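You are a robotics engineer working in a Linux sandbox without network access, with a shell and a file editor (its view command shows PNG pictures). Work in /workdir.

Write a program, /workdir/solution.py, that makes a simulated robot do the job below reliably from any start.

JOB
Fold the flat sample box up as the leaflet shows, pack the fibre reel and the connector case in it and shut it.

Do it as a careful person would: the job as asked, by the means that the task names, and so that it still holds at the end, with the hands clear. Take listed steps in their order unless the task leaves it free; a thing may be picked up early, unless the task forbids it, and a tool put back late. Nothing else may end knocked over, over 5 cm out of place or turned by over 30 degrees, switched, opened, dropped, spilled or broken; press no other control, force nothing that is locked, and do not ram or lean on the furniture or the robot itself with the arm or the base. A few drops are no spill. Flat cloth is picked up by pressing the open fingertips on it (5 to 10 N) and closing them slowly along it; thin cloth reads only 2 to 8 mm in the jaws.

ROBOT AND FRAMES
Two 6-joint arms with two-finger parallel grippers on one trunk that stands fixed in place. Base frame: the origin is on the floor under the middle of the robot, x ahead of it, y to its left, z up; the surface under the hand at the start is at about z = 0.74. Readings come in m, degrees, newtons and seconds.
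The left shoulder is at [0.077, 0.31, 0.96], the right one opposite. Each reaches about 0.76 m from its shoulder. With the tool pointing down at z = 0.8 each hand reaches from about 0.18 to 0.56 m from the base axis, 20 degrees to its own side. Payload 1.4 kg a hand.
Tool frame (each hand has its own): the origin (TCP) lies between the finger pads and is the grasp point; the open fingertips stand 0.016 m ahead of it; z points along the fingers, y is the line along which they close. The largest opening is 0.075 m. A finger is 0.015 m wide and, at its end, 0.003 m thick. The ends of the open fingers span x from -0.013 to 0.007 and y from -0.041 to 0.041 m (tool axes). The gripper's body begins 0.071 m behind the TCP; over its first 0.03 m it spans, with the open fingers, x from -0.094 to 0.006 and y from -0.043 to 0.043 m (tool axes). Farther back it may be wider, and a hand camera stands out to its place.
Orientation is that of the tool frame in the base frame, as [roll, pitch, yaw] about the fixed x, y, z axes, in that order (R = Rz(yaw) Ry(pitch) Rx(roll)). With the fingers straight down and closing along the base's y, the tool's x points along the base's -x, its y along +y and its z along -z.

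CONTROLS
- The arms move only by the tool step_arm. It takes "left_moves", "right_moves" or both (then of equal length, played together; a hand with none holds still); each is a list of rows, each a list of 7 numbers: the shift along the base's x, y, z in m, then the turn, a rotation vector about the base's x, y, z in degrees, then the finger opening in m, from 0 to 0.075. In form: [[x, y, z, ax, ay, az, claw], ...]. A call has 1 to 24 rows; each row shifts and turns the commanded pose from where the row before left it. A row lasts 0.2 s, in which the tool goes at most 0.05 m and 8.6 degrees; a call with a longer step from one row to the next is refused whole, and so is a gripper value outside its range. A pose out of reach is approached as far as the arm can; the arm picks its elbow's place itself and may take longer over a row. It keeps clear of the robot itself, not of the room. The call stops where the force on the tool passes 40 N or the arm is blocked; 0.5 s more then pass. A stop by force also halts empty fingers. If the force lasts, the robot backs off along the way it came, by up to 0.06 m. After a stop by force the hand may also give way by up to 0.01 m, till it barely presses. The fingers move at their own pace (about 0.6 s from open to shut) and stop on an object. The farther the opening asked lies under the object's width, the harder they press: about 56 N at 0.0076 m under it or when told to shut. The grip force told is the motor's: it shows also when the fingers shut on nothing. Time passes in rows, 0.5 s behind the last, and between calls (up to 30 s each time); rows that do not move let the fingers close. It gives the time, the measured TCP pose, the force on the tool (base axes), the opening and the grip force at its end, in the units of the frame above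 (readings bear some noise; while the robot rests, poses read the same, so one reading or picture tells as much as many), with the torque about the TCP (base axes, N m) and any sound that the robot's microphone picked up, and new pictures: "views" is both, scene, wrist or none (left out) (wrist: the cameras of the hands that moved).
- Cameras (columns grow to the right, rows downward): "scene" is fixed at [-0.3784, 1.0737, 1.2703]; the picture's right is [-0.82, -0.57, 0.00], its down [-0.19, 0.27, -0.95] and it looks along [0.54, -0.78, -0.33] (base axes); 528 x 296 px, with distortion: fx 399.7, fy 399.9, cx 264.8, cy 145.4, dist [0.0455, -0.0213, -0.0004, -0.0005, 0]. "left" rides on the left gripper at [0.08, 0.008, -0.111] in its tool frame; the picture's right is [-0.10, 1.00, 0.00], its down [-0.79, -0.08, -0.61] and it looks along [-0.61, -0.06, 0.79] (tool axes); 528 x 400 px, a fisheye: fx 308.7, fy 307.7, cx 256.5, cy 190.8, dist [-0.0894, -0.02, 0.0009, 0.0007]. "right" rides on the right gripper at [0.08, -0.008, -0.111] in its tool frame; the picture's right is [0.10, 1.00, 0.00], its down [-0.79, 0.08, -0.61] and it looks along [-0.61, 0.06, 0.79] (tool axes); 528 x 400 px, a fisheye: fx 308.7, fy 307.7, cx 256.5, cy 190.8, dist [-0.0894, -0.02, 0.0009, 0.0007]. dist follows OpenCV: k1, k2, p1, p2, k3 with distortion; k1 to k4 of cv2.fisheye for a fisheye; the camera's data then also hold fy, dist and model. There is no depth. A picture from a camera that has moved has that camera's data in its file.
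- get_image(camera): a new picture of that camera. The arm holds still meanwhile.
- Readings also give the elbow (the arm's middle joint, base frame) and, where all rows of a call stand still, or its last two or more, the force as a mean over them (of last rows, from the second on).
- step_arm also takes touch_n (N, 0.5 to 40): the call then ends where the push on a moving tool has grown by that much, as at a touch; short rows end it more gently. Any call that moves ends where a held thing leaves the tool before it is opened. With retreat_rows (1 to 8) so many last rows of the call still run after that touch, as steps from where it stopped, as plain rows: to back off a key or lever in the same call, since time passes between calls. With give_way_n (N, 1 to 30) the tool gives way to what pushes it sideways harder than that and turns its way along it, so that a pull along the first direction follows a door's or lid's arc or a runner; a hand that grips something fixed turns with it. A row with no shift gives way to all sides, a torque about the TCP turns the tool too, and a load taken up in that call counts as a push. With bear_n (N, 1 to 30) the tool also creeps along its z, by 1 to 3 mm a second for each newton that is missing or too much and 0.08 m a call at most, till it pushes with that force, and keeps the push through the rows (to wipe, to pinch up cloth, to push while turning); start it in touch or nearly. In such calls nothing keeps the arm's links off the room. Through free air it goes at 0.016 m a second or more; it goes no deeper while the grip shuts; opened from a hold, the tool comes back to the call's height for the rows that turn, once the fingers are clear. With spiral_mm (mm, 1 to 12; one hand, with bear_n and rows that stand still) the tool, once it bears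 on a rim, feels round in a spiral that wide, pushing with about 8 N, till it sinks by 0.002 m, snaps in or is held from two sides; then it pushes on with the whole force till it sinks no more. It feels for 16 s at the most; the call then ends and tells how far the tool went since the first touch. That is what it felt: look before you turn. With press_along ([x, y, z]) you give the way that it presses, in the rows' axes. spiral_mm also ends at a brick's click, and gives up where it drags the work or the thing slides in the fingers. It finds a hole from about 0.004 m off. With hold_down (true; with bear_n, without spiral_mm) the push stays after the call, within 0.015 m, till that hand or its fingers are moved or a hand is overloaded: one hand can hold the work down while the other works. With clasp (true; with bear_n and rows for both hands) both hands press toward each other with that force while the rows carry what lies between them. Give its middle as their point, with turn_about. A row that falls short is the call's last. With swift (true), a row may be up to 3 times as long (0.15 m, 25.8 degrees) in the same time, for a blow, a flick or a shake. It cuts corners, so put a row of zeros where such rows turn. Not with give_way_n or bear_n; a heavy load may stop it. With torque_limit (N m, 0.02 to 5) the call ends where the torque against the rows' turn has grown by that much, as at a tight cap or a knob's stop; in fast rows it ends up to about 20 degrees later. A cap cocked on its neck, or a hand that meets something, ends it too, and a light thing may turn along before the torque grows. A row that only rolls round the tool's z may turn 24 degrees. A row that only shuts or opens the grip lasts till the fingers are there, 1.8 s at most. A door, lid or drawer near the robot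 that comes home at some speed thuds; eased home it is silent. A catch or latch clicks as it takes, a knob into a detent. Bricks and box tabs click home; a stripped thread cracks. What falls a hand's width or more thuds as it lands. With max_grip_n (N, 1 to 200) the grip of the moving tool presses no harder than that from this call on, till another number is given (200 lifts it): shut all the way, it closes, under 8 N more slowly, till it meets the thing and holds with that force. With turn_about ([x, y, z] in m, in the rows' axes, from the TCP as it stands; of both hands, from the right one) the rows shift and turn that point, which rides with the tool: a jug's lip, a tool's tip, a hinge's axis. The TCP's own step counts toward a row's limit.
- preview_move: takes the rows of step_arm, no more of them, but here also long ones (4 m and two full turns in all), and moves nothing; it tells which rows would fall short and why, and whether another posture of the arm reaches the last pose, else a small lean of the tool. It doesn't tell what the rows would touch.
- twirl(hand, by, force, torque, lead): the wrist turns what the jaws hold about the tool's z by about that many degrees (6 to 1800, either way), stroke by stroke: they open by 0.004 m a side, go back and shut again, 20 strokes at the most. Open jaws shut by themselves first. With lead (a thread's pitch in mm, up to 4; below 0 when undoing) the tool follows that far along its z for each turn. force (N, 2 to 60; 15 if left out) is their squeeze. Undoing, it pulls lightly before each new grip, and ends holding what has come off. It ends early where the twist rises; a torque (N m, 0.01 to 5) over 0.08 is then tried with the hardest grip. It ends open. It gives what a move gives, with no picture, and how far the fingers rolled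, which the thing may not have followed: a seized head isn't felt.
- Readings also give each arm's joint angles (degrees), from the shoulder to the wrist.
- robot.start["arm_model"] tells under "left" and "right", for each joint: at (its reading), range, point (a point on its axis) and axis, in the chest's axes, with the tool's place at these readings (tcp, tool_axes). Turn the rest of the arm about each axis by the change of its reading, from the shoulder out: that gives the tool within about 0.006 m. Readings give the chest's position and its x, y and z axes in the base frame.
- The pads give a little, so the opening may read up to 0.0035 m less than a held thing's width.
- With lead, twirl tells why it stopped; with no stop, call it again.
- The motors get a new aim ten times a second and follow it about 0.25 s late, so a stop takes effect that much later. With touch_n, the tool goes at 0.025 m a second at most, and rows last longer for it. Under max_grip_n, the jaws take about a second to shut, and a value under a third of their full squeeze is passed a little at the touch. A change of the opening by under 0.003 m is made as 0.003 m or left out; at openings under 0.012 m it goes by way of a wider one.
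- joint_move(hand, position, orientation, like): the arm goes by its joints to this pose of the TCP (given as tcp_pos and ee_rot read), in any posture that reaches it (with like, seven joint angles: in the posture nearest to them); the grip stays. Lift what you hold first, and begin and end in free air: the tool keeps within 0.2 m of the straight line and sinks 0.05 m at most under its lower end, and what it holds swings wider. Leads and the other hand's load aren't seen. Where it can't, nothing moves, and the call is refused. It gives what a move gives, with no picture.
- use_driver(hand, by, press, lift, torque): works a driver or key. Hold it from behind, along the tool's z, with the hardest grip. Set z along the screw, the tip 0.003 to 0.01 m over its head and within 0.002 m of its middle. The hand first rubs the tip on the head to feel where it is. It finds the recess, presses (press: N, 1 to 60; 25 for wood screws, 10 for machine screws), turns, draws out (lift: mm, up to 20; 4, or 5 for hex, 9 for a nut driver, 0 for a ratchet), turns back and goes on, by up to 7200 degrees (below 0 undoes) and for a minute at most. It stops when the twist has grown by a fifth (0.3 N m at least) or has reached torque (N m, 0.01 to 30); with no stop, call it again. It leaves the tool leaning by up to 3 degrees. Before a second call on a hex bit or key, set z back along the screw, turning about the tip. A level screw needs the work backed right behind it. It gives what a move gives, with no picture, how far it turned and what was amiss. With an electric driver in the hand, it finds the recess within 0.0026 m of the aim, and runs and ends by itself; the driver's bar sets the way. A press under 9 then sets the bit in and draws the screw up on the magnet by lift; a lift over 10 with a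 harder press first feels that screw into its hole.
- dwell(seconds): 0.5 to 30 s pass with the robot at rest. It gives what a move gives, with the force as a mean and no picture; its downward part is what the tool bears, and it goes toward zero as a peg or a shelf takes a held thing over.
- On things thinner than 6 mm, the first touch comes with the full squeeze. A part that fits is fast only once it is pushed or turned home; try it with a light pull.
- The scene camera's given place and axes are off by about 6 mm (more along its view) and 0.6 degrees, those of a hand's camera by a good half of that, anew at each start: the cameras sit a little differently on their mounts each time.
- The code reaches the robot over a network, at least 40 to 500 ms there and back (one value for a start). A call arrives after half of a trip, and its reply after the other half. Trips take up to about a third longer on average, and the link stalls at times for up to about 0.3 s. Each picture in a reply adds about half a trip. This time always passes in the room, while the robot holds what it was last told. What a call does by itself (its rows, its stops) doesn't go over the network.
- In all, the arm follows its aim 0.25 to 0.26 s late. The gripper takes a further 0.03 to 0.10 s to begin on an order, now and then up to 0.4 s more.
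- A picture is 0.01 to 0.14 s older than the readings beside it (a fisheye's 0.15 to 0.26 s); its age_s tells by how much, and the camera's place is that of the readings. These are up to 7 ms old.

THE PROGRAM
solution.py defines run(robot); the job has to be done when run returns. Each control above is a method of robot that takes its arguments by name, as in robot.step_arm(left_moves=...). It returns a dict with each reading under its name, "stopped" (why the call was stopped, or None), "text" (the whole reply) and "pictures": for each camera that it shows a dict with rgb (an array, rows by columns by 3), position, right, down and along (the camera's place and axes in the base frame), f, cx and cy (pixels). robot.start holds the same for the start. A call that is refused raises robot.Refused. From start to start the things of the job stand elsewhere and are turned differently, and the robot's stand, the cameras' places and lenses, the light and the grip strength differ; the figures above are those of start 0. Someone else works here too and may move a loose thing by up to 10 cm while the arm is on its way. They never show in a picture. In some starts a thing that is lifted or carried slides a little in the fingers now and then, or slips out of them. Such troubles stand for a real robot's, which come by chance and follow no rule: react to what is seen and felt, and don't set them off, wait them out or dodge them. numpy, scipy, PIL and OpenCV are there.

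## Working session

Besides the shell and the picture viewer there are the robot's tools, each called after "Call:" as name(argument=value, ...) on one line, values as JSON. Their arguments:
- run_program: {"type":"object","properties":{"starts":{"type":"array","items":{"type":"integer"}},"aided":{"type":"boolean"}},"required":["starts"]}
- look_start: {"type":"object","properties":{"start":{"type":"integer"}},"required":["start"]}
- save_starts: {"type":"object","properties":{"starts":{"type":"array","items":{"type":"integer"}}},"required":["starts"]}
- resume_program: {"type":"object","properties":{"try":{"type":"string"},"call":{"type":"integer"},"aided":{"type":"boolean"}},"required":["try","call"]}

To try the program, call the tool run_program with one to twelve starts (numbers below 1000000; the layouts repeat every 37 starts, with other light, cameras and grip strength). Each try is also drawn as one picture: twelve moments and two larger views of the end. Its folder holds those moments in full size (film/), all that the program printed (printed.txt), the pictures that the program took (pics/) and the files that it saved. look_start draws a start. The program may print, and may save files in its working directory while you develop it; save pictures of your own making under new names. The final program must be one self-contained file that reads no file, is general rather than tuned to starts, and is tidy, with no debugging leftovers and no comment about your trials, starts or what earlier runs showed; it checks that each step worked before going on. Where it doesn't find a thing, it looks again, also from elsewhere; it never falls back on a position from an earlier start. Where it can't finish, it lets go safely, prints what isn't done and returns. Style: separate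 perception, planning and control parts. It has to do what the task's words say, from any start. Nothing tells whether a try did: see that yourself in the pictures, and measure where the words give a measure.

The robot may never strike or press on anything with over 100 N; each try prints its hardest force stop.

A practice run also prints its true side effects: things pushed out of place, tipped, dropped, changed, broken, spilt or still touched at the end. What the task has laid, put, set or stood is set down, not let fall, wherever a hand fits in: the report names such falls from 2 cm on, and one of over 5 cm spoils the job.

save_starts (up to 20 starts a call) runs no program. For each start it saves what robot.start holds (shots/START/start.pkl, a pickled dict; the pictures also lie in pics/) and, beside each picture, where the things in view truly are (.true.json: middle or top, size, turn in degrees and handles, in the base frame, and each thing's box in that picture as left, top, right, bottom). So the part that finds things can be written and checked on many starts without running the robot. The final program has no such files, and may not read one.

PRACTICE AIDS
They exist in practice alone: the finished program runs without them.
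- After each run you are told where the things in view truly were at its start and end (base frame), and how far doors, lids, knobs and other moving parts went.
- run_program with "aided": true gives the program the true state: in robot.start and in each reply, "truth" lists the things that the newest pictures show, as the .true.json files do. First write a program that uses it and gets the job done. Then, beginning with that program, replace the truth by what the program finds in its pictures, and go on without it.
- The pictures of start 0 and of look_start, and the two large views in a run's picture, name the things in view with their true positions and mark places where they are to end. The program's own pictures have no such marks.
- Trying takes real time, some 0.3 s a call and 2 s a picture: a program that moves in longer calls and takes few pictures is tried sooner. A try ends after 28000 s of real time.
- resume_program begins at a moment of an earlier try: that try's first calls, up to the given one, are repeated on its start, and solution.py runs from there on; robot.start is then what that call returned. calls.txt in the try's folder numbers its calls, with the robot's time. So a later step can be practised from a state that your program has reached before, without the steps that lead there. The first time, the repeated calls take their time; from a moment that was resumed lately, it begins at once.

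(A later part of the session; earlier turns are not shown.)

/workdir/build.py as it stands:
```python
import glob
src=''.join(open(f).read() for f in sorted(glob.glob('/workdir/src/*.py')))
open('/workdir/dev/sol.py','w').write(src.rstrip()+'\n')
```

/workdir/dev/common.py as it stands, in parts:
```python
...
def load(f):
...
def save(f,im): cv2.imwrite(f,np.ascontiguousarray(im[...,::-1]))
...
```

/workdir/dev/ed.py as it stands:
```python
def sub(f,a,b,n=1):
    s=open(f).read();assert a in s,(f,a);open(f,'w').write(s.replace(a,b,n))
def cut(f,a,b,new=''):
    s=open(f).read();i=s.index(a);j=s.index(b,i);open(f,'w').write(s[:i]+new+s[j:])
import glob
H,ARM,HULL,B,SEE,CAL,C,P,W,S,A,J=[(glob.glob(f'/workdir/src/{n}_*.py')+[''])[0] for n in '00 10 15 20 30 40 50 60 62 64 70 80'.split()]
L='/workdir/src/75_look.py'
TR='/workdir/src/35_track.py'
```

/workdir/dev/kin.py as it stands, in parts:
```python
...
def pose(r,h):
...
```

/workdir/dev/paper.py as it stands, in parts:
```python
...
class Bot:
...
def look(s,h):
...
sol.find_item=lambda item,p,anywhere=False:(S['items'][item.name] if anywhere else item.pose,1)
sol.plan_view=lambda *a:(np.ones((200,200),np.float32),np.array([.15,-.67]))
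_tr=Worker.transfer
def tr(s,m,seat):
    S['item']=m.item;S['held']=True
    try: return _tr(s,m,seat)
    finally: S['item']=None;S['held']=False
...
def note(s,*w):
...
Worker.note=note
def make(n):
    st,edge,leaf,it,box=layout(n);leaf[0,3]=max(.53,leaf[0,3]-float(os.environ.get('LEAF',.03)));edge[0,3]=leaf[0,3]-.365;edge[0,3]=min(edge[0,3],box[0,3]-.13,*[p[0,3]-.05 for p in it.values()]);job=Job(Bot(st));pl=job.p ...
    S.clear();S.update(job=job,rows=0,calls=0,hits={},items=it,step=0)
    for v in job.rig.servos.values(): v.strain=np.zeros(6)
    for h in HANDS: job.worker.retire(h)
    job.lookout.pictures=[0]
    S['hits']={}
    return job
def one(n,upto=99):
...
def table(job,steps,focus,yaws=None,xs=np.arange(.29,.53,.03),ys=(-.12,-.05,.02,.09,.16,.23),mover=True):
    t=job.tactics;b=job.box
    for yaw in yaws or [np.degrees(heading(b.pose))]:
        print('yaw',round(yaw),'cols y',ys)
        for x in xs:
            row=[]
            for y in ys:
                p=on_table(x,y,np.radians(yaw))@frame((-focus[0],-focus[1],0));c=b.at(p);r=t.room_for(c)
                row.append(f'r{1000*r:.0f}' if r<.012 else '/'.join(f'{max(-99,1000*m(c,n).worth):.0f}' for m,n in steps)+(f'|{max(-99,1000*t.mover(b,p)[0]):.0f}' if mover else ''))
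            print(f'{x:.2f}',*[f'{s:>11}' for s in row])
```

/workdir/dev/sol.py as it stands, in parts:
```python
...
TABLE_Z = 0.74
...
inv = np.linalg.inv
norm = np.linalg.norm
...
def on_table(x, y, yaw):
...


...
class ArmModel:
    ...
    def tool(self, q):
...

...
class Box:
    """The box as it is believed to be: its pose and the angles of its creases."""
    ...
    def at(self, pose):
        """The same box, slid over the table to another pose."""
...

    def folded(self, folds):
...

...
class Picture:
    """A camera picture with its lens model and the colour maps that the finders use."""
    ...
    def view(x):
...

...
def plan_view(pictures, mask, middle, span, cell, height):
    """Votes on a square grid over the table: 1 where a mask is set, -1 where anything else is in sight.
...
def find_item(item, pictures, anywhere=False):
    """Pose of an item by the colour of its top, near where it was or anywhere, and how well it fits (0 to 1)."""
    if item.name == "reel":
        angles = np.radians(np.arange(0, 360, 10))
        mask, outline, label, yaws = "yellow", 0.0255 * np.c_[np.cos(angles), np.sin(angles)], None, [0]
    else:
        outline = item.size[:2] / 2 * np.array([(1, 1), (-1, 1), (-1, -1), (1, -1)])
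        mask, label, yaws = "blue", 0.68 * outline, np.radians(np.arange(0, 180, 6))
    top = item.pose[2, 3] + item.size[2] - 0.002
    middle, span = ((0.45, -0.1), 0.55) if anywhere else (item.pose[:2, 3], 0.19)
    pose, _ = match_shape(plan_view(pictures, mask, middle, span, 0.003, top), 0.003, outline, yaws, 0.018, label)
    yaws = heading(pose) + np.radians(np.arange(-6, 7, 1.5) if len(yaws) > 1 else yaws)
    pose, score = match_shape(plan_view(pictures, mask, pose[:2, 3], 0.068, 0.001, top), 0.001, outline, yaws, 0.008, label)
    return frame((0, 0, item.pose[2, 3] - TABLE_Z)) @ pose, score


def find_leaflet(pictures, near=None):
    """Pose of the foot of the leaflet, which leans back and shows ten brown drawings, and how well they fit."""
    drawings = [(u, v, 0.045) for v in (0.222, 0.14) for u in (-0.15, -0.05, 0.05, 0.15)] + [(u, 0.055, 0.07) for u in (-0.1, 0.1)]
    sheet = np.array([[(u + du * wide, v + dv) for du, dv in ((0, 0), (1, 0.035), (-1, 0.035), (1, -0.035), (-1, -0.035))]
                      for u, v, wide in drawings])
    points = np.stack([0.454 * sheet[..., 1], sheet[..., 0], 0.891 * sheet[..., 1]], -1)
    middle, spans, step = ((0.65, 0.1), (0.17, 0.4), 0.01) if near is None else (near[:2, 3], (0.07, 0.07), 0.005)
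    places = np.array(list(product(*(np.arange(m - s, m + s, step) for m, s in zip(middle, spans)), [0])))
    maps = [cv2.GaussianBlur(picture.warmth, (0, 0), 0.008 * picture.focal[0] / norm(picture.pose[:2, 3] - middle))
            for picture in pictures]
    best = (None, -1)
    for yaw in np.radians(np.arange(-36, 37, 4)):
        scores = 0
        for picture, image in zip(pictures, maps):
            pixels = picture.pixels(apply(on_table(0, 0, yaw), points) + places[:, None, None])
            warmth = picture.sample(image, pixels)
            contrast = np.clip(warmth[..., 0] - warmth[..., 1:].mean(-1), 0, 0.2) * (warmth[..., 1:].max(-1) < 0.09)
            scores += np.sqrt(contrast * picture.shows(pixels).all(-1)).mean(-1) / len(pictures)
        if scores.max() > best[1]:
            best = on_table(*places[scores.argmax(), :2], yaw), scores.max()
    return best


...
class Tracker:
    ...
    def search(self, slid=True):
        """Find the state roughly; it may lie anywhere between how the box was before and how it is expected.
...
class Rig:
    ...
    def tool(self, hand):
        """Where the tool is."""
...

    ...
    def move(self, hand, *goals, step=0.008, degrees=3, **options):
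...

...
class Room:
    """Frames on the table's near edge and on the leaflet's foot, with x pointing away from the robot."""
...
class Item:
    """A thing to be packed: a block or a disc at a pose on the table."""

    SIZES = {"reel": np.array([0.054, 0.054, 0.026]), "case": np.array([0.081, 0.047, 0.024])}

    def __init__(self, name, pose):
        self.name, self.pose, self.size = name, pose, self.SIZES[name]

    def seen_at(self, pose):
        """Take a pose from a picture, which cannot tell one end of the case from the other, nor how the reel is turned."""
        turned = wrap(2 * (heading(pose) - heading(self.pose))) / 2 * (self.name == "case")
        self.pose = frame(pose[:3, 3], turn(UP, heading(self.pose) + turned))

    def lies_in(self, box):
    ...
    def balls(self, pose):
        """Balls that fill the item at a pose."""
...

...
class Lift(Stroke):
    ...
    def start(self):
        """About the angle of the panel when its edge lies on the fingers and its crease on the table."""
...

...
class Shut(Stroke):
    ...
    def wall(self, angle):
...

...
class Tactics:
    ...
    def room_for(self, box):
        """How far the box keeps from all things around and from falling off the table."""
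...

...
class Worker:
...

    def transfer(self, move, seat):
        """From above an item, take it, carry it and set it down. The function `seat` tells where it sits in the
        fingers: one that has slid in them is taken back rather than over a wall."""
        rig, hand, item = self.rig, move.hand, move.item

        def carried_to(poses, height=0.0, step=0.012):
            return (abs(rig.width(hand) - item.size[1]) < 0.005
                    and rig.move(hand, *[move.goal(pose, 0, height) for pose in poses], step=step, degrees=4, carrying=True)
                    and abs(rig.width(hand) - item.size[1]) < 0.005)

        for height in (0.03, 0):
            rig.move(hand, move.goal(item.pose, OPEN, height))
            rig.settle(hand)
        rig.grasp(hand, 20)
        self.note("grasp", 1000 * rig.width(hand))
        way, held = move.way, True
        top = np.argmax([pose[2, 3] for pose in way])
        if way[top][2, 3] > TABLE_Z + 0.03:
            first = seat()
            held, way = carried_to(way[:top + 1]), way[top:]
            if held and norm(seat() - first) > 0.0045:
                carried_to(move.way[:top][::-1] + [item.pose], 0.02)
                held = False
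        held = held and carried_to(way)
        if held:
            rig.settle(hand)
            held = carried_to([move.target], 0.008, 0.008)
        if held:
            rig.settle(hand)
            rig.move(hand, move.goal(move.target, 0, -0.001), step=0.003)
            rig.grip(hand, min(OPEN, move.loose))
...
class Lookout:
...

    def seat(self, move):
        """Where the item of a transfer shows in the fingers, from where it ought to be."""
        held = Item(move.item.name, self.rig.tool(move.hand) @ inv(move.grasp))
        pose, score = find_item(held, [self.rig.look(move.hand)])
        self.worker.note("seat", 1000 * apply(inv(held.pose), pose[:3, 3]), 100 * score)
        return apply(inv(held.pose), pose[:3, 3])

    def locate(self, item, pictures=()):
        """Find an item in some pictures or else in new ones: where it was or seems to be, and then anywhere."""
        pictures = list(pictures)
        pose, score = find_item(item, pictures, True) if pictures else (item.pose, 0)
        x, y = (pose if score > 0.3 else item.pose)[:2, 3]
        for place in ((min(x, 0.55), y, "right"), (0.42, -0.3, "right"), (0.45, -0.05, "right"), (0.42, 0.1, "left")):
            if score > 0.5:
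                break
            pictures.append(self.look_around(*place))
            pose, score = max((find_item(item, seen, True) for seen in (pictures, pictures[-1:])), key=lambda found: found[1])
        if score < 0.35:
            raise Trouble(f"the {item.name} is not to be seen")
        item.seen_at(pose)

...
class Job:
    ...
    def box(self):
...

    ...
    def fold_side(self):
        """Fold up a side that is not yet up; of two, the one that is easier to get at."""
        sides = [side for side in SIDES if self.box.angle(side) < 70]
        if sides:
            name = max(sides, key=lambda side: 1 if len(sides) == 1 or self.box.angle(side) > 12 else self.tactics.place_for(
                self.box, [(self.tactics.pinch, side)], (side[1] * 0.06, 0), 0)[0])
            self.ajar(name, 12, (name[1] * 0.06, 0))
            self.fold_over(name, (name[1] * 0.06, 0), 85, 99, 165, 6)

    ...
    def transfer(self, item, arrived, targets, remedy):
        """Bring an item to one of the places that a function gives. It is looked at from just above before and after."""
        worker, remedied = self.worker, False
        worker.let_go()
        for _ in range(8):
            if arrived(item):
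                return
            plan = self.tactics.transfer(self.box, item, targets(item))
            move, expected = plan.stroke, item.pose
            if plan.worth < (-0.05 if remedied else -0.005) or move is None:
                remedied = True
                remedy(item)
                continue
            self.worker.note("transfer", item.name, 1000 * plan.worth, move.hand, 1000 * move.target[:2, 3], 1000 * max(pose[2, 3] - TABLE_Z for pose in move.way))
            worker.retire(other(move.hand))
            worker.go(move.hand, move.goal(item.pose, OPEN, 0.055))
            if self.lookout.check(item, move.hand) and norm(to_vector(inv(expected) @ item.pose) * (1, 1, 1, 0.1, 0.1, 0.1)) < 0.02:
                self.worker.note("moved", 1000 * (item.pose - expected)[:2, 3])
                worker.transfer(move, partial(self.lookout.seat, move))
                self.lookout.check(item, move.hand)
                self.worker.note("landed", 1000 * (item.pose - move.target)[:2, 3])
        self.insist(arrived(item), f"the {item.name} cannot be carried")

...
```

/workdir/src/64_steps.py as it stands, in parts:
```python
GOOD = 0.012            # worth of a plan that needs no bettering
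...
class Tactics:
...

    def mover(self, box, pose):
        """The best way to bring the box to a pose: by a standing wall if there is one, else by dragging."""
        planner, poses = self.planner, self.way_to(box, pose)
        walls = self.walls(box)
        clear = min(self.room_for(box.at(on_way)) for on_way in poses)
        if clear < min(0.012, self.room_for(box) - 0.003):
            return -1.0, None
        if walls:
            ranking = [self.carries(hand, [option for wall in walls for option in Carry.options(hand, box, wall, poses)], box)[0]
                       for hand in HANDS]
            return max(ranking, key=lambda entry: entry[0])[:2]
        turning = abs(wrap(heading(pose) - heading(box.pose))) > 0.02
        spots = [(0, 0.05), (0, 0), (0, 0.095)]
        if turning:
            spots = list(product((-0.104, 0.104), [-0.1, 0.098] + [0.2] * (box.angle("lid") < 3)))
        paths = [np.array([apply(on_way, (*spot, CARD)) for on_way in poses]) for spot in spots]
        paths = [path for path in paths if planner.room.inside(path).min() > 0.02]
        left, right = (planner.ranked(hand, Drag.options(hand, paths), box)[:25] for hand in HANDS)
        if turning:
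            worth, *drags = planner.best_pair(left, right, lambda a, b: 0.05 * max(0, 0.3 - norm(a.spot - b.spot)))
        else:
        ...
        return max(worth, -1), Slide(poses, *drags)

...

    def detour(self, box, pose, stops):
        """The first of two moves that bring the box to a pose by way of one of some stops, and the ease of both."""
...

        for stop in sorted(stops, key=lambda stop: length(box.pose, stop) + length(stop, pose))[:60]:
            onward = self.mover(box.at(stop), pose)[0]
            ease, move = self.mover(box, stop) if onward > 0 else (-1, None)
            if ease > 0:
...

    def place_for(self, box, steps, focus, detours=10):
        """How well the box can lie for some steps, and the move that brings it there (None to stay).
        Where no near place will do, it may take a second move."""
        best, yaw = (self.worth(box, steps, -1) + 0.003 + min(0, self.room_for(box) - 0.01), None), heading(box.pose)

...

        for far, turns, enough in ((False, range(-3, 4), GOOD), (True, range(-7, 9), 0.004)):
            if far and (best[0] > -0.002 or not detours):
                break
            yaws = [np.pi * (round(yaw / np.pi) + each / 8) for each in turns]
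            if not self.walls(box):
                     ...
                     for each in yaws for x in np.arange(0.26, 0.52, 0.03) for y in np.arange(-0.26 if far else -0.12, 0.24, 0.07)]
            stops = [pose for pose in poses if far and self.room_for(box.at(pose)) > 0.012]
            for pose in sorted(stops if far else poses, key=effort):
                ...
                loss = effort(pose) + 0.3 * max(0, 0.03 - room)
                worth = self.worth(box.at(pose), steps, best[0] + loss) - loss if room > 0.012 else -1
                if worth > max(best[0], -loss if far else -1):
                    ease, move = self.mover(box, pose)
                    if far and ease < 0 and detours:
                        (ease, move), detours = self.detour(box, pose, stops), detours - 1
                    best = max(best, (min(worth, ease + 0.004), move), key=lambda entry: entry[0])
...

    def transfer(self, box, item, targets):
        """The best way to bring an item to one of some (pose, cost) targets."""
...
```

View /tmp/a.png

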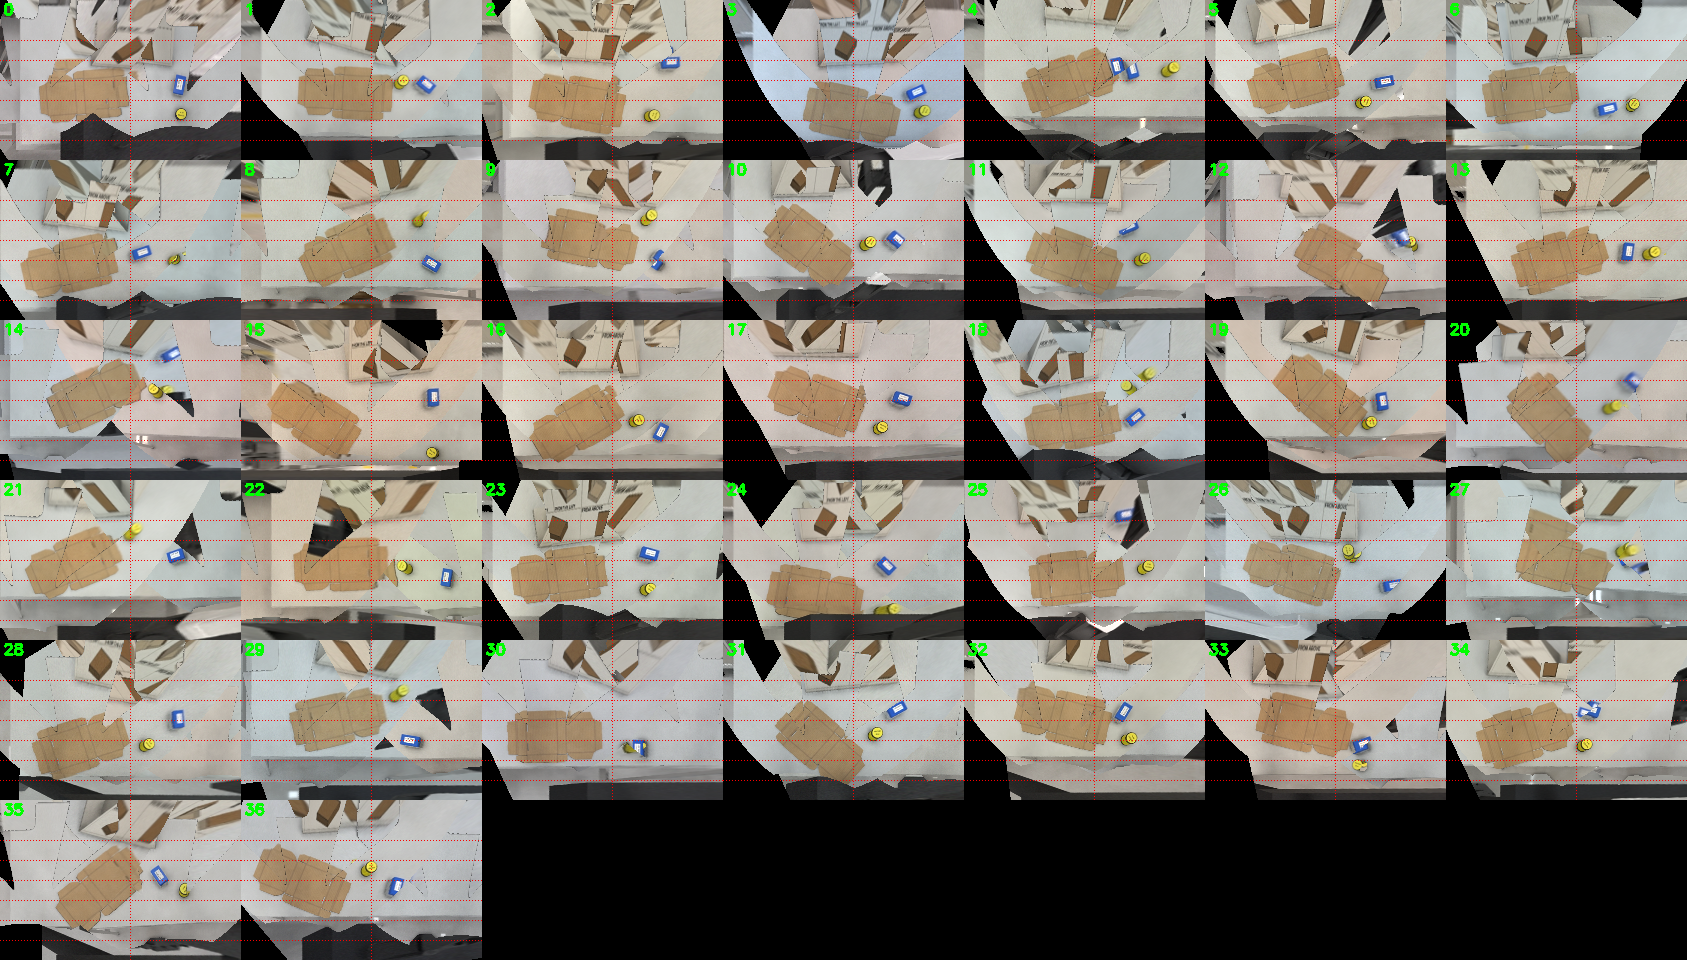

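```bash
cd /workdir; cat > /tmp/d.py <<'EOF'
import sys; sys.path.insert(0,'/workdir/dev')
from sol import *
import json
from PIL import Image
ims=[];st=pickle=None
import pickle
st=pickle.load(open('shots/22/start.pkl','rb'))['pictures']['right']
for n in (662,665,755,758):
    f=f'runs/096_start22/pics/{n}_right.png'
    rgb=np.array(Image.open(f).convert('RGB'));p=Picture({**st,'rgb':rgb})
    m=rgb//2;m[p.yellow]=(255,255,0);m[p.hidden>0]=(255,0,0)
    ims.append(np.vstack([rgb,m])[::1,100:450])
Image.fromarray(np.hstack(ims)).save('/tmp/seat.png')
EOF
python3 /tmp/d.py
```

```text
(no output)
```

View /tmp/seat.png

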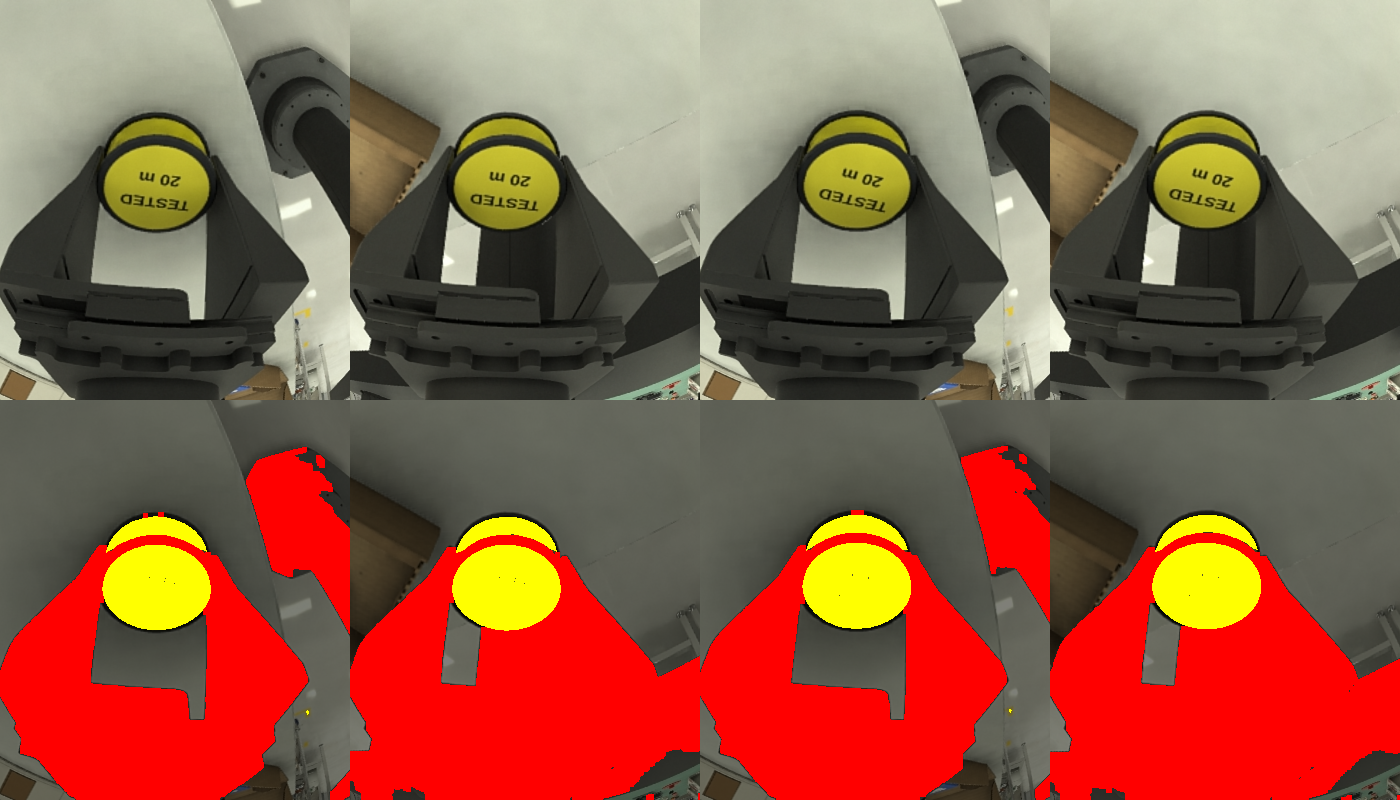

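```bash
cd /workdir; cat > /tmp/d.py <<'EOF'
import sys,pickle,glob,os; sys.path.insert(0,'/workdir/dev')
from sol import *
from PIL import Image
for d in sorted(glob.glob('runs/096_*')):
    st=pickle.load(open('shots/22/start.pkl','rb'))['pictures']['right'];out=[]
    log=pickle.load(open(d+'/log.pkl','rb'));w={};pics=sorted(glob.glob(d+'/pics/*_right.png')+glob.glob(d+'/pics/*_left.png'))
    prev=None
    for f in pics:
        rgb=np.array(Image.open(f).convert('RGB'))
        win=rgb[90:260,180:340].astype(int)
        if ((win[...,1]-win[...,2]>50)|(win[...,2]-win[...,0]>50)).mean()<.2: prev=None;continue
        p=Picture({**st,'rgb':rgb});near=np.zeros(p.grey.shape,np.uint8);cv2.ellipse(near,(256,180),(95,125),0,0,360,1,-1)
        k=max(('yellow','blue'),key=lambda k:(getattr(p,k)&(near>0)).sum());r,c=np.nonzero(getattr(p,k)&(near>0))
        if len(r)<5000: prev=None;continue
        m=np.array([c.mean(),r.mean()])
        if prev is not None and prev[0]==k: out.append(f"{os.path.basename(f)[:3]}{k[0]}:{norm(m-prev[1]):.1f}({len(r)/prev[2]:.2f})");prev=None
        else: prev=k,m,len(r)
    print(d[-2:],*out)
EOF
python3 /tmp/d.py; for r in runs/09[356]_*; do echo -n "${r:14}:$(grep -o 'edge .*' $r/full.txt | head -1 | tr -d 'edglaf[]'| tr -s ' ') | "; done
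```

```text
17 690b:0.3(1.00) 709y:0.6(0.98)
18 084y:0.8(0.95)
22 630b:0.3(0.99) 650y:0.3(1.01) 665y:0.3(1.00) 681y:0.3(1.00) 696y:10.1(0.91) 712y:0.3(1.01) 728y:0.3(1.01) 743y:0.2(1.01) 758y:0.4(1.00) 783y:0.2(1.00)
23 655b:0.3(1.00) 677y:0.5(0.98)
24 739b:6.0(1.01) 763y:2.2(0.99)
26 717b:0.5(1.00) 741y:0.2(0.99)
27 695b:0.4(0.99) 733y:0.2(1.00)
28 078y:0.5(1.00) 711b:0.6(1.00) 737y:0.2(1.00)
30 707b:0.7(0.99) 730y:0.3(1.01)
32 704b:0.6(1.00) 723y:0.3(1.01)
33 736b:1.2(1.00) 758y:0.3(0.99)
34 689b:0.5(1.02) 710y:0.5(0.98)
37: 0.167 0.55 -0.01 0 | 44: 0.155 0.55 0.25 -12 | 47: 0.302 0.695 0.2 -4 | 49: 0.275 0.7 0.065 0 | 56: 0.326 0.735 0.08 -20 | 57: 0.26 0.675 0.155 0 | 58: 0.317 0.75 0.205 -4 | 62: 0.263 0.67 0.165 4 | 66: 0.332 0.75 0.065 -8 | 68: 0.209 0.645 0.04 4 | 72: 0.266 0.675 0.07 -16 | 73: 0.317 0.735 0.135 0 | 11: 0.278 0.68 0.095 -4 | 13: 0.23 0.65 -0.035 4 | 15: 0.176 0.615 -0.095 8 | 16: 0.227 0.65 0.115 0 | 4: 0.332 0.79 0.04 -4 | 57: 0.263 0.675 0.16 4 | 6: 0.179 0.605 0.115 8 | 62: 0.263 0.67 0.165 4 | 66: 0.332 0.75 0.07 -8 | 68: 0.209 0.64 0.04 4 | 72: 0.266 0.675 0.065 -12 | 8: 0.269 0.705 -0.005 8 | 17: 0.278 0.72 0.185 4 | 18: 0.218 0.545 0.185 8 | 22: 0.269 0.69 -0.04 12 | 23: 0.23 0.59 0.175 8 | 24: 0.17 0.61 0.04 8 | 26: 0.167 0.58 0.095 -8 | 27: 0.308 0.685 -0.025 -8 | 28: 0.227 0.66 0.09 -12 | 30: 0.263 0.685 0.125 -20 | 32: 0.314 0.74 0.03 -4 | 33: 0.224 0.675 0.205 -4 | 34: 0.263 0.675 0.245 -4 | 
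```

```bash
cd /workdir/dev; cat > /tmp/d2.py <<'EOF'
import sys; sys.path.insert(0,'/workdir/dev')
from paper import *
job=one(18,1)
pl=job.planner;pl.room=Room(on_table(.218,0,0),on_table(.545,.185,np.radians(8)))
pl.box=Box(on_table(.414,.033,np.radians(13))).folded({'lid':20,('side',-1):96,('front ear',-1):-43,('back ear',-1):-45})
print(job.tactics.room_for(pl.box))
table(job,[(job.tactics.pinch,('side',1))],(.06,0),yaws=[-22,-34,-45,-56,-67,-90],xs=np.arange(.29,.48,.03),ys=(-.33,-.295,-.26,-.225,-.19,-.12,-.05))
EOF
timeout 550 python3 /tmp/d2.py 2>&1 | cut -c1-200
```

```text
18: 0.40,0.05,11 e0.19 L0.55,0.17 | | 21c 45s cpu1 
0.01434599453493994
yaw -22 cols y (-0.33, -0.295, -0.26, -0.225, -0.19, -0.12, -0.05)
0.29        r-63        r-47        r-47        r-47        r-47        r-47        r-47
0.32        r-79        r-47        r-25        r-25        r-25        r-25        r-25
0.35        r-74        r-42        r-16        r-16        r-16        r-16        r-16
0.38        r-71        r-39         r-8          r7          r7          r7          r7
0.41        r-84        r-52        r-21         r11        6|15      -99|15      -99|15
0.44        r-87        r-53        r-19      -99|15         r11          r2         r-7
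0.47        r-79        r-46        r-12          r5        r-16        r-24        r-33
yaw -34 cols y (-0.33, -0.295, -0.26, -0.225, -0.19, -0.12, -0.05)
0.29        r-47        r-47        r-47        r-47        r-47        r-47        r-47
0.32        r-63        r-29        r-25        r-25        r-25        r-25        r-25
0.35        r-70        r-36        r-16        r-16        r-16        r-16        r-16
0.38        r-55        r-26          r4          r4          r4          r4          r4
0.41        r-65        r-31          r3        1|15          r8         r-1         r-9
0.44        r-72        r-38         r-4         r-1         r-5        r-27        r-35
0.47        r-77        r-45        r-11        r-27        r-32        r-53        r-62
yaw -45 cols y (-0.33, -0.295, -0.26, -0.225, -0.19, -0.12, -0.05)
0.29        r-41        r-41        r-41        r-41        r-41        r-41        r-41
0.32        r-48        r-25        r-25        r-25        r-25        r-25        r-25
0.35        r-54        r-19        r-16        r-16        r-16        r-16        r-16
0.38        r-52        r-21          r9          r9          r9          r6         r-3
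0.41        r-51        r-16      14|-99          r4        r-11        r-21        r-29
0.44        r-52        r-17     -99|-99          r8        r-27        r-46        r-55
0.47        r-53        r-18     -99|-99         r10        r-23        r-72        r-81
yaw -56 cols y (-0.33, -0.295, -0.26, -0.225, -0.19, -0.12, -0.05)
0.29        r-28        r-28        r-28        r-28        r-28        r-28        r-28
0.32        r-31        r-16        r-16        r-16        r-16        r-16        r-16
0.35        r-40         r-8         r-8         r-8         r-8         r-8         r-8
0.38        r-38         r-3      16|-99      16|-99      17|-99        r-18        r-27
0.41        r-36         r-1      15|-99      16|-99      16|-99        r-44        r-53
0.44        r-40         r-6         r-3         r-8        r-12        r-49        r-79
0.47        r-42         r-7        r-23        r-34        r-38        r-47       r-105
yaw -67 cols y (-0.33, -0.295, -0.26, -0.225, -0.19, -0.12, -0.05)
0.29        r-25        r-25        r-25        r-25        r-25        r-25        r-25
0.32        r-16        r-16        r-16        r-16        r-16        r-16        r-16
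0.35        r-25          r9      15|-99      17|-99      18|-99         r-8        r-17
0.38        r-24         r10      15|-99          r8          r4         r-5        r-43
0.41        r-19       5|-99         r12        r-18        r-22        r-31        r-69
0.44        r-25         r10          r6        r-19        r-49        r-57        r-66
0.47        r-24         r11        r-17        r-24        r-49        r-83        r-92
yaw -90 cols y (-0.33, -0.295, -0.26, -0.225, -0.19, -0.12, -0.05)
0.29          r8     -10|-99      10|-99      12|-99      12|-99      13|-99      13|-99
0.32          r8      -2|-99      13|-99      16|-99      16|-99         r-2        r-11
0.35          r8      -4|-99       8|-99      15|-99          r9        r-24        r-37
0.38         r10     -16|-99       5|-99      10|-99         r-9        r-34        r-63
0.41         r12     -99|-99     -12|-99      -8|-99         r-5        r-52        r-85
0.44         r12     -99|-99     -99|-99     -58|-99        r-11        r-70        r-95
0.47         r12     -99|-99     -99|-99     -99|-99         r-7        r-66       r-113
```

```bash
cd /workdir; cat > /tmp/e.py <<'EOF'
import sys; sys.path.insert(0,'/workdir/dev')
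from ed import *
sub(S,'''    def mover(self, box, pose):
        """The best way to bring the box to a pose: by a standing wall if there is one, else by dragging."""''','''    def mover(self, box, pose, margin):
        """The best way to bring the box to a pose: by a standing wall if there is one, else by dragging."""''')
sub(S,"if clear < min(0.012, self.room_for(box) - 0.003):","if clear < min(margin, self.room_for(box) - 0.003):")
sub(S,"def detour(self, box, pose, stops):","def detour(self, box, pose, stops, margin):")
sub(S,"self.mover(box.at(stop), pose)[0]","self.mover(box.at(stop), pose, margin)[0]")
sub(S,"self.mover(box, stop) if","self.mover(box, stop, margin) if")
sub(S,'''    def place_for(self, box, steps, focus, detours=10):''','''    def place_for(self, box, steps, focus, rounds=3):''')
sub(S,'''Where no near place will do, it may take a second move."""''','''Where no near place will do, it may take a second move, and at last go without any margin."""''')
cut(S,"        for far, turns, enough in ((False","            yaws = [np.pi","""        for far, margin, enough, unless in ((False, 0.012, GOOD, 1), (True, 0.012, 0.004, -0.002), (True, -0.002, 0.004, -0.012))[:rounds]:
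            if best[0] > unless:
                break
            turns, detours = range(-7, 9) if far else range(-3, 4), 6
""")
sub(S,"self.room_for(box.at(pose)) > 0.012]","self.room_for(box.at(pose)) > margin]")
sub(S,"- loss if room > 0.012 else -1","- loss if room > margin else -1")
sub(S,"ease, move = self.mover(box, pose)\n","ease, move = self.mover(box, pose, margin)\n")
sub(S,"self.detour(box, pose, stops), detours","self.detour(box, pose, stops, margin), detours")
sub(J,"(side[1] * 0.06, 0), 0)[0])","(side[1] * 0.06, 0), 1)[0])")
# seat by the middle of the colour mask
cut(L,'    def seat(self, move):','    def locate(','''    def seat(self, move):
        """Where the hand's camera sees the item of a transfer in the fingers."""
        held = Item(move.item.name, self.rig.tool(move.hand) @ inv(move.grasp))
        return find_held(held, self.rig.look(move.hand))

''')
sub(SEE,'''def find_leaflet(''','''def find_held(item, picture):
    """The middle of what shows of an item about its pose, in m across the camera's view."""
    near = np.zeros(picture.grey.shape, np.uint8)
    for column, row in picture.pixels(item.balls(item.pose)[:, :3]):
        cv2.circle(near, (int(column), int(row)), 65, 1, -1)
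    pixels = np.argwhere(near & getattr(picture, item.colour))[:, ::-1]
    return pixels.sum(0) / max(len(pixels), 1) / picture.focal * norm(item.pose[:3, 3] - picture.pose[:3, 3])


def find_leaflet(''')
sub(SEE,'''        mask, outline, label, yaws = "yellow", 0.0255''','''        outline, label, yaws = 0.0255''')
sub(SEE,'''        mask, label, yaws = "blue", 0.68''','''        label, yaws = 0.68''')
sub(SEE,"plan_view(pictures, mask, middle, span, 0.003, top)","plan_view(pictures, item.colour, middle, span, 0.003, top)")
sub(SEE,"plan_view(pictures, mask, pose[:2, 3], 0.068","plan_view(pictures, item.colour, pose[:2, 3], 0.068")
sub(P,'''        self.name, self.pose, self.size = name, pose, self.SIZES[name]''','''        self.name, self.pose, self.size, self.colour = name, pose, self.SIZES[name], self.COLOURS[name]''')
sub(P,'''0.047, 0.024])}
''','''0.047, 0.024])}
    COLOURS = {"reel": "yellow", "case": "blue"}
''')
sub(A,'''        if way[top][2, 3] > TABLE_Z + 0.03:
            first = seat()
            held, way = carried_to(way[:top + 1]), way[top:]
            if held and norm(seat() - first) > 0.0045:''','''        if way[top][2, 3] > TABLE_Z + 0.03:
            first = seat()
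            held, way = carried_to(way[:top + 1]), way[top:]
            slid = norm(seat() - first) if held else 0
            self.note("seat", 10000 * slid)
            if slid > leave:''')
sub(A,"def transfer(self, move, seat):","def transfer(self, move, seat, leave):")
sub(A,"fingers: one that has slid in them is taken back rather than over a wall.","fingers: one that has slid in them by more than `leave` is taken back rather than over a wall.")
sub(J,"partial(self.lookout.seat, move))","partial(self.lookout.seat, move), 0.004 + 0.001 * again)")
sub(J,"""        for _ in range(8):
            if arrived(item):""","""        for again in range(8):
            if arrived(item):""")
PP='/workdir/dev/paper.py'
sub(PP,'def tr(s,m,seat):','def tr(s,m,*a):');sub(PP,'_tr(s,m,seat)','_tr(s,m,*a)')
sub(PP,"sol.plan_view=","sol.find_held=lambda *a:np.zeros(2)\nsol.plan_view=")
sub(PP,"t.mover(b,p)[0]","t.mover(b,p,.012)[0]")
sub(PP,"job=Job(Bot(st));pl=job.planner;","""job=Job(Bot(st));pl=job.planner
    if n in ROOMS and 'TIGHT' in os.environ:
        e,x,y,a=ROOMS[n];t=float(os.environ['TIGHT']);edge=on_table(e+t,0,0);leaf=on_table(x-t,y,np.radians(a))
    """)
sub(PP,"def make(n):","""import glob,re
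ROOMS={}
for f in sorted(glob.glob('/workdir/runs/09[2-9]*/full.txt')+glob.glob('/workdir/runs/1*/full.txt')):
    m=re.search(r'edge (.*) leaf \\[(.*)\\] (.*)',open(f).read())
    if m: ROOMS[int(f.split('start')[1].split('/')[0])%37]=[float(v) for v in ' '.join(m.groups()).split()]
def make(n):""")
sub(PP,"Pool(2)","Pool(int(os.environ.get('NP',2)))")
EOF
python3 /tmp/e.py; python3 build.py; sed -n '/def place_for/,/return best/p' src/64_steps.py; TIGHT=0 timeout 280 python3 dev/paper.py 18 > /tmp/p2.txt 2>&1 & TIGHT=0.015 timeout 280 python3 dev/paper.py -v 18 2>&1 | cut -c1-150 | sed -n '/== 3/,/== 6/p;$p'; wait; cat /tmp/p2.txt
```

```text
    def place_for(self, box, steps, focus, rounds=3):
        """How well the box can lie for some steps, and the move that brings it there (None to stay).
        Where no near place will do, it may take a second move, and at last go without any margin."""
        best, yaw = (self.worth(box, steps, -1) + 0.003 + min(0, self.room_for(box) - 0.01), None), heading(box.pose)

        def effort(pose):
            x, y, _ = apply(pose, (*focus, 0))
            return (0.01 * norm(pose[:3, 3] - box.pose[:3, 3]) + 0.02 * np.hypot(x - 0.38, 0.5 * (y - 0.02))
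                    + 0.005 * abs(np.sin(heading(pose))) + 0.002 * (not self.walls(box) and abs(wrap(heading(pose) - yaw)) > 0.02))

        for far, margin, enough, unless in ((False, 0.012, GOOD, 1), (True, 0.012, 0.004, -0.002), (True, -0.002, 0.004, -0.012))[:rounds]:
            if best[0] > unless:
                break
            turns, detours = range(-7, 9) if far else range(-3, 4), 6
            yaws = [np.pi * (round(yaw / np.pi) + each / 8) for each in turns]
            if not self.walls(box):
                yaws = [yaw] + [each for each in yaws if abs(each - yaw) > 0.15]
            poses = [self.off_leaflet(box, on_table(x, y, each) @ frame((-focus[0], -focus[1], 0)))
                     for each in yaws for x in np.arange(0.26, 0.52, 0.03) for y in np.arange(-0.26 if far else -0.12, 0.24, 0.07)]
            stops = [pose for pose in poses if far and self.room_for(box.at(pose)) > margin]
            for pose in sorted(stops if far else poses, key=effort):
                if best[0] > enough - effort(pose):
                    break
                room = self.room_for(box.at(pose))
                loss = effort(pose) + 0.3 * max(0, 0.03 - room)
                worth = self.worth(box.at(pose), steps, best[0] + loss) - loss if room > margin else -1
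                if worth > max(best[0], -loss if far else -1):
                    ease, move = self.mover(box, pose, margin)
                    if far and ease < 0 and detours:
                        (ease, move), detours = self.detour(box, pose, stops, margin), detours - 1
                    best = max(best, (min(worth, ease + 0.004), move), key=lambda entry: entry[0])
        return best
== 3 raising a side
   position 9 Slide:['l']->[ 0.41 -0.11],11
   plan ('side', -1) 13 Pinch:r(90,29,-17)@[ 0.33 -0.16] None Hold:l@[0.34 0.04]z[-0.1 -0.2]
   position 19 None
   plan ('side', -1) 16 Sweep:l(90,22,18)@[ 0.32 -0.1 ] Hold:r@[ 0.42 -0.15]z[-0.1  0.2] None
== 4 raising a side
   position 1 Carry:r->[ 0.33 -0.15],-45
   plan ('side', 1) 16 Pinch:r(90,35,17)@[ 0.36 -0.24] None Hold:l@[ 0.41 -0.01]z[ 0.1 -0.1]
   position 14 Carry:r->[0.32 0.02],-0
   plan ('side', 1) 15 Sweep:r(90,10,18)@[ 0.41 -0.02] Hold:l@[0.32 0.07]z[-0.1 -0.4] None
== 5 tucking in a front ear
   position 18 None
   plan ('front ear', 1) 15 Tuck:r(-25,0,-25)@[ 0.41 -0.05] Hold:l@[0.28 0.12]z[-0.1 -0.2] None
== 6 tucking in a front ear
18: 0.40,0.05,11 e0.23 L0.53,0.18 | 3:m 4:mm 6:m 7:m 8:m 10:m 11:mm 13:m | 456c 932s cpu145 high60
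18: 0.40,0.05,11 e0.22 L0.55,0.18 | 3:m 4:mm 5:m 6:m 7:m 9:m 10:m 11:mm 13:m | 468c 951s cpu139 high60
```

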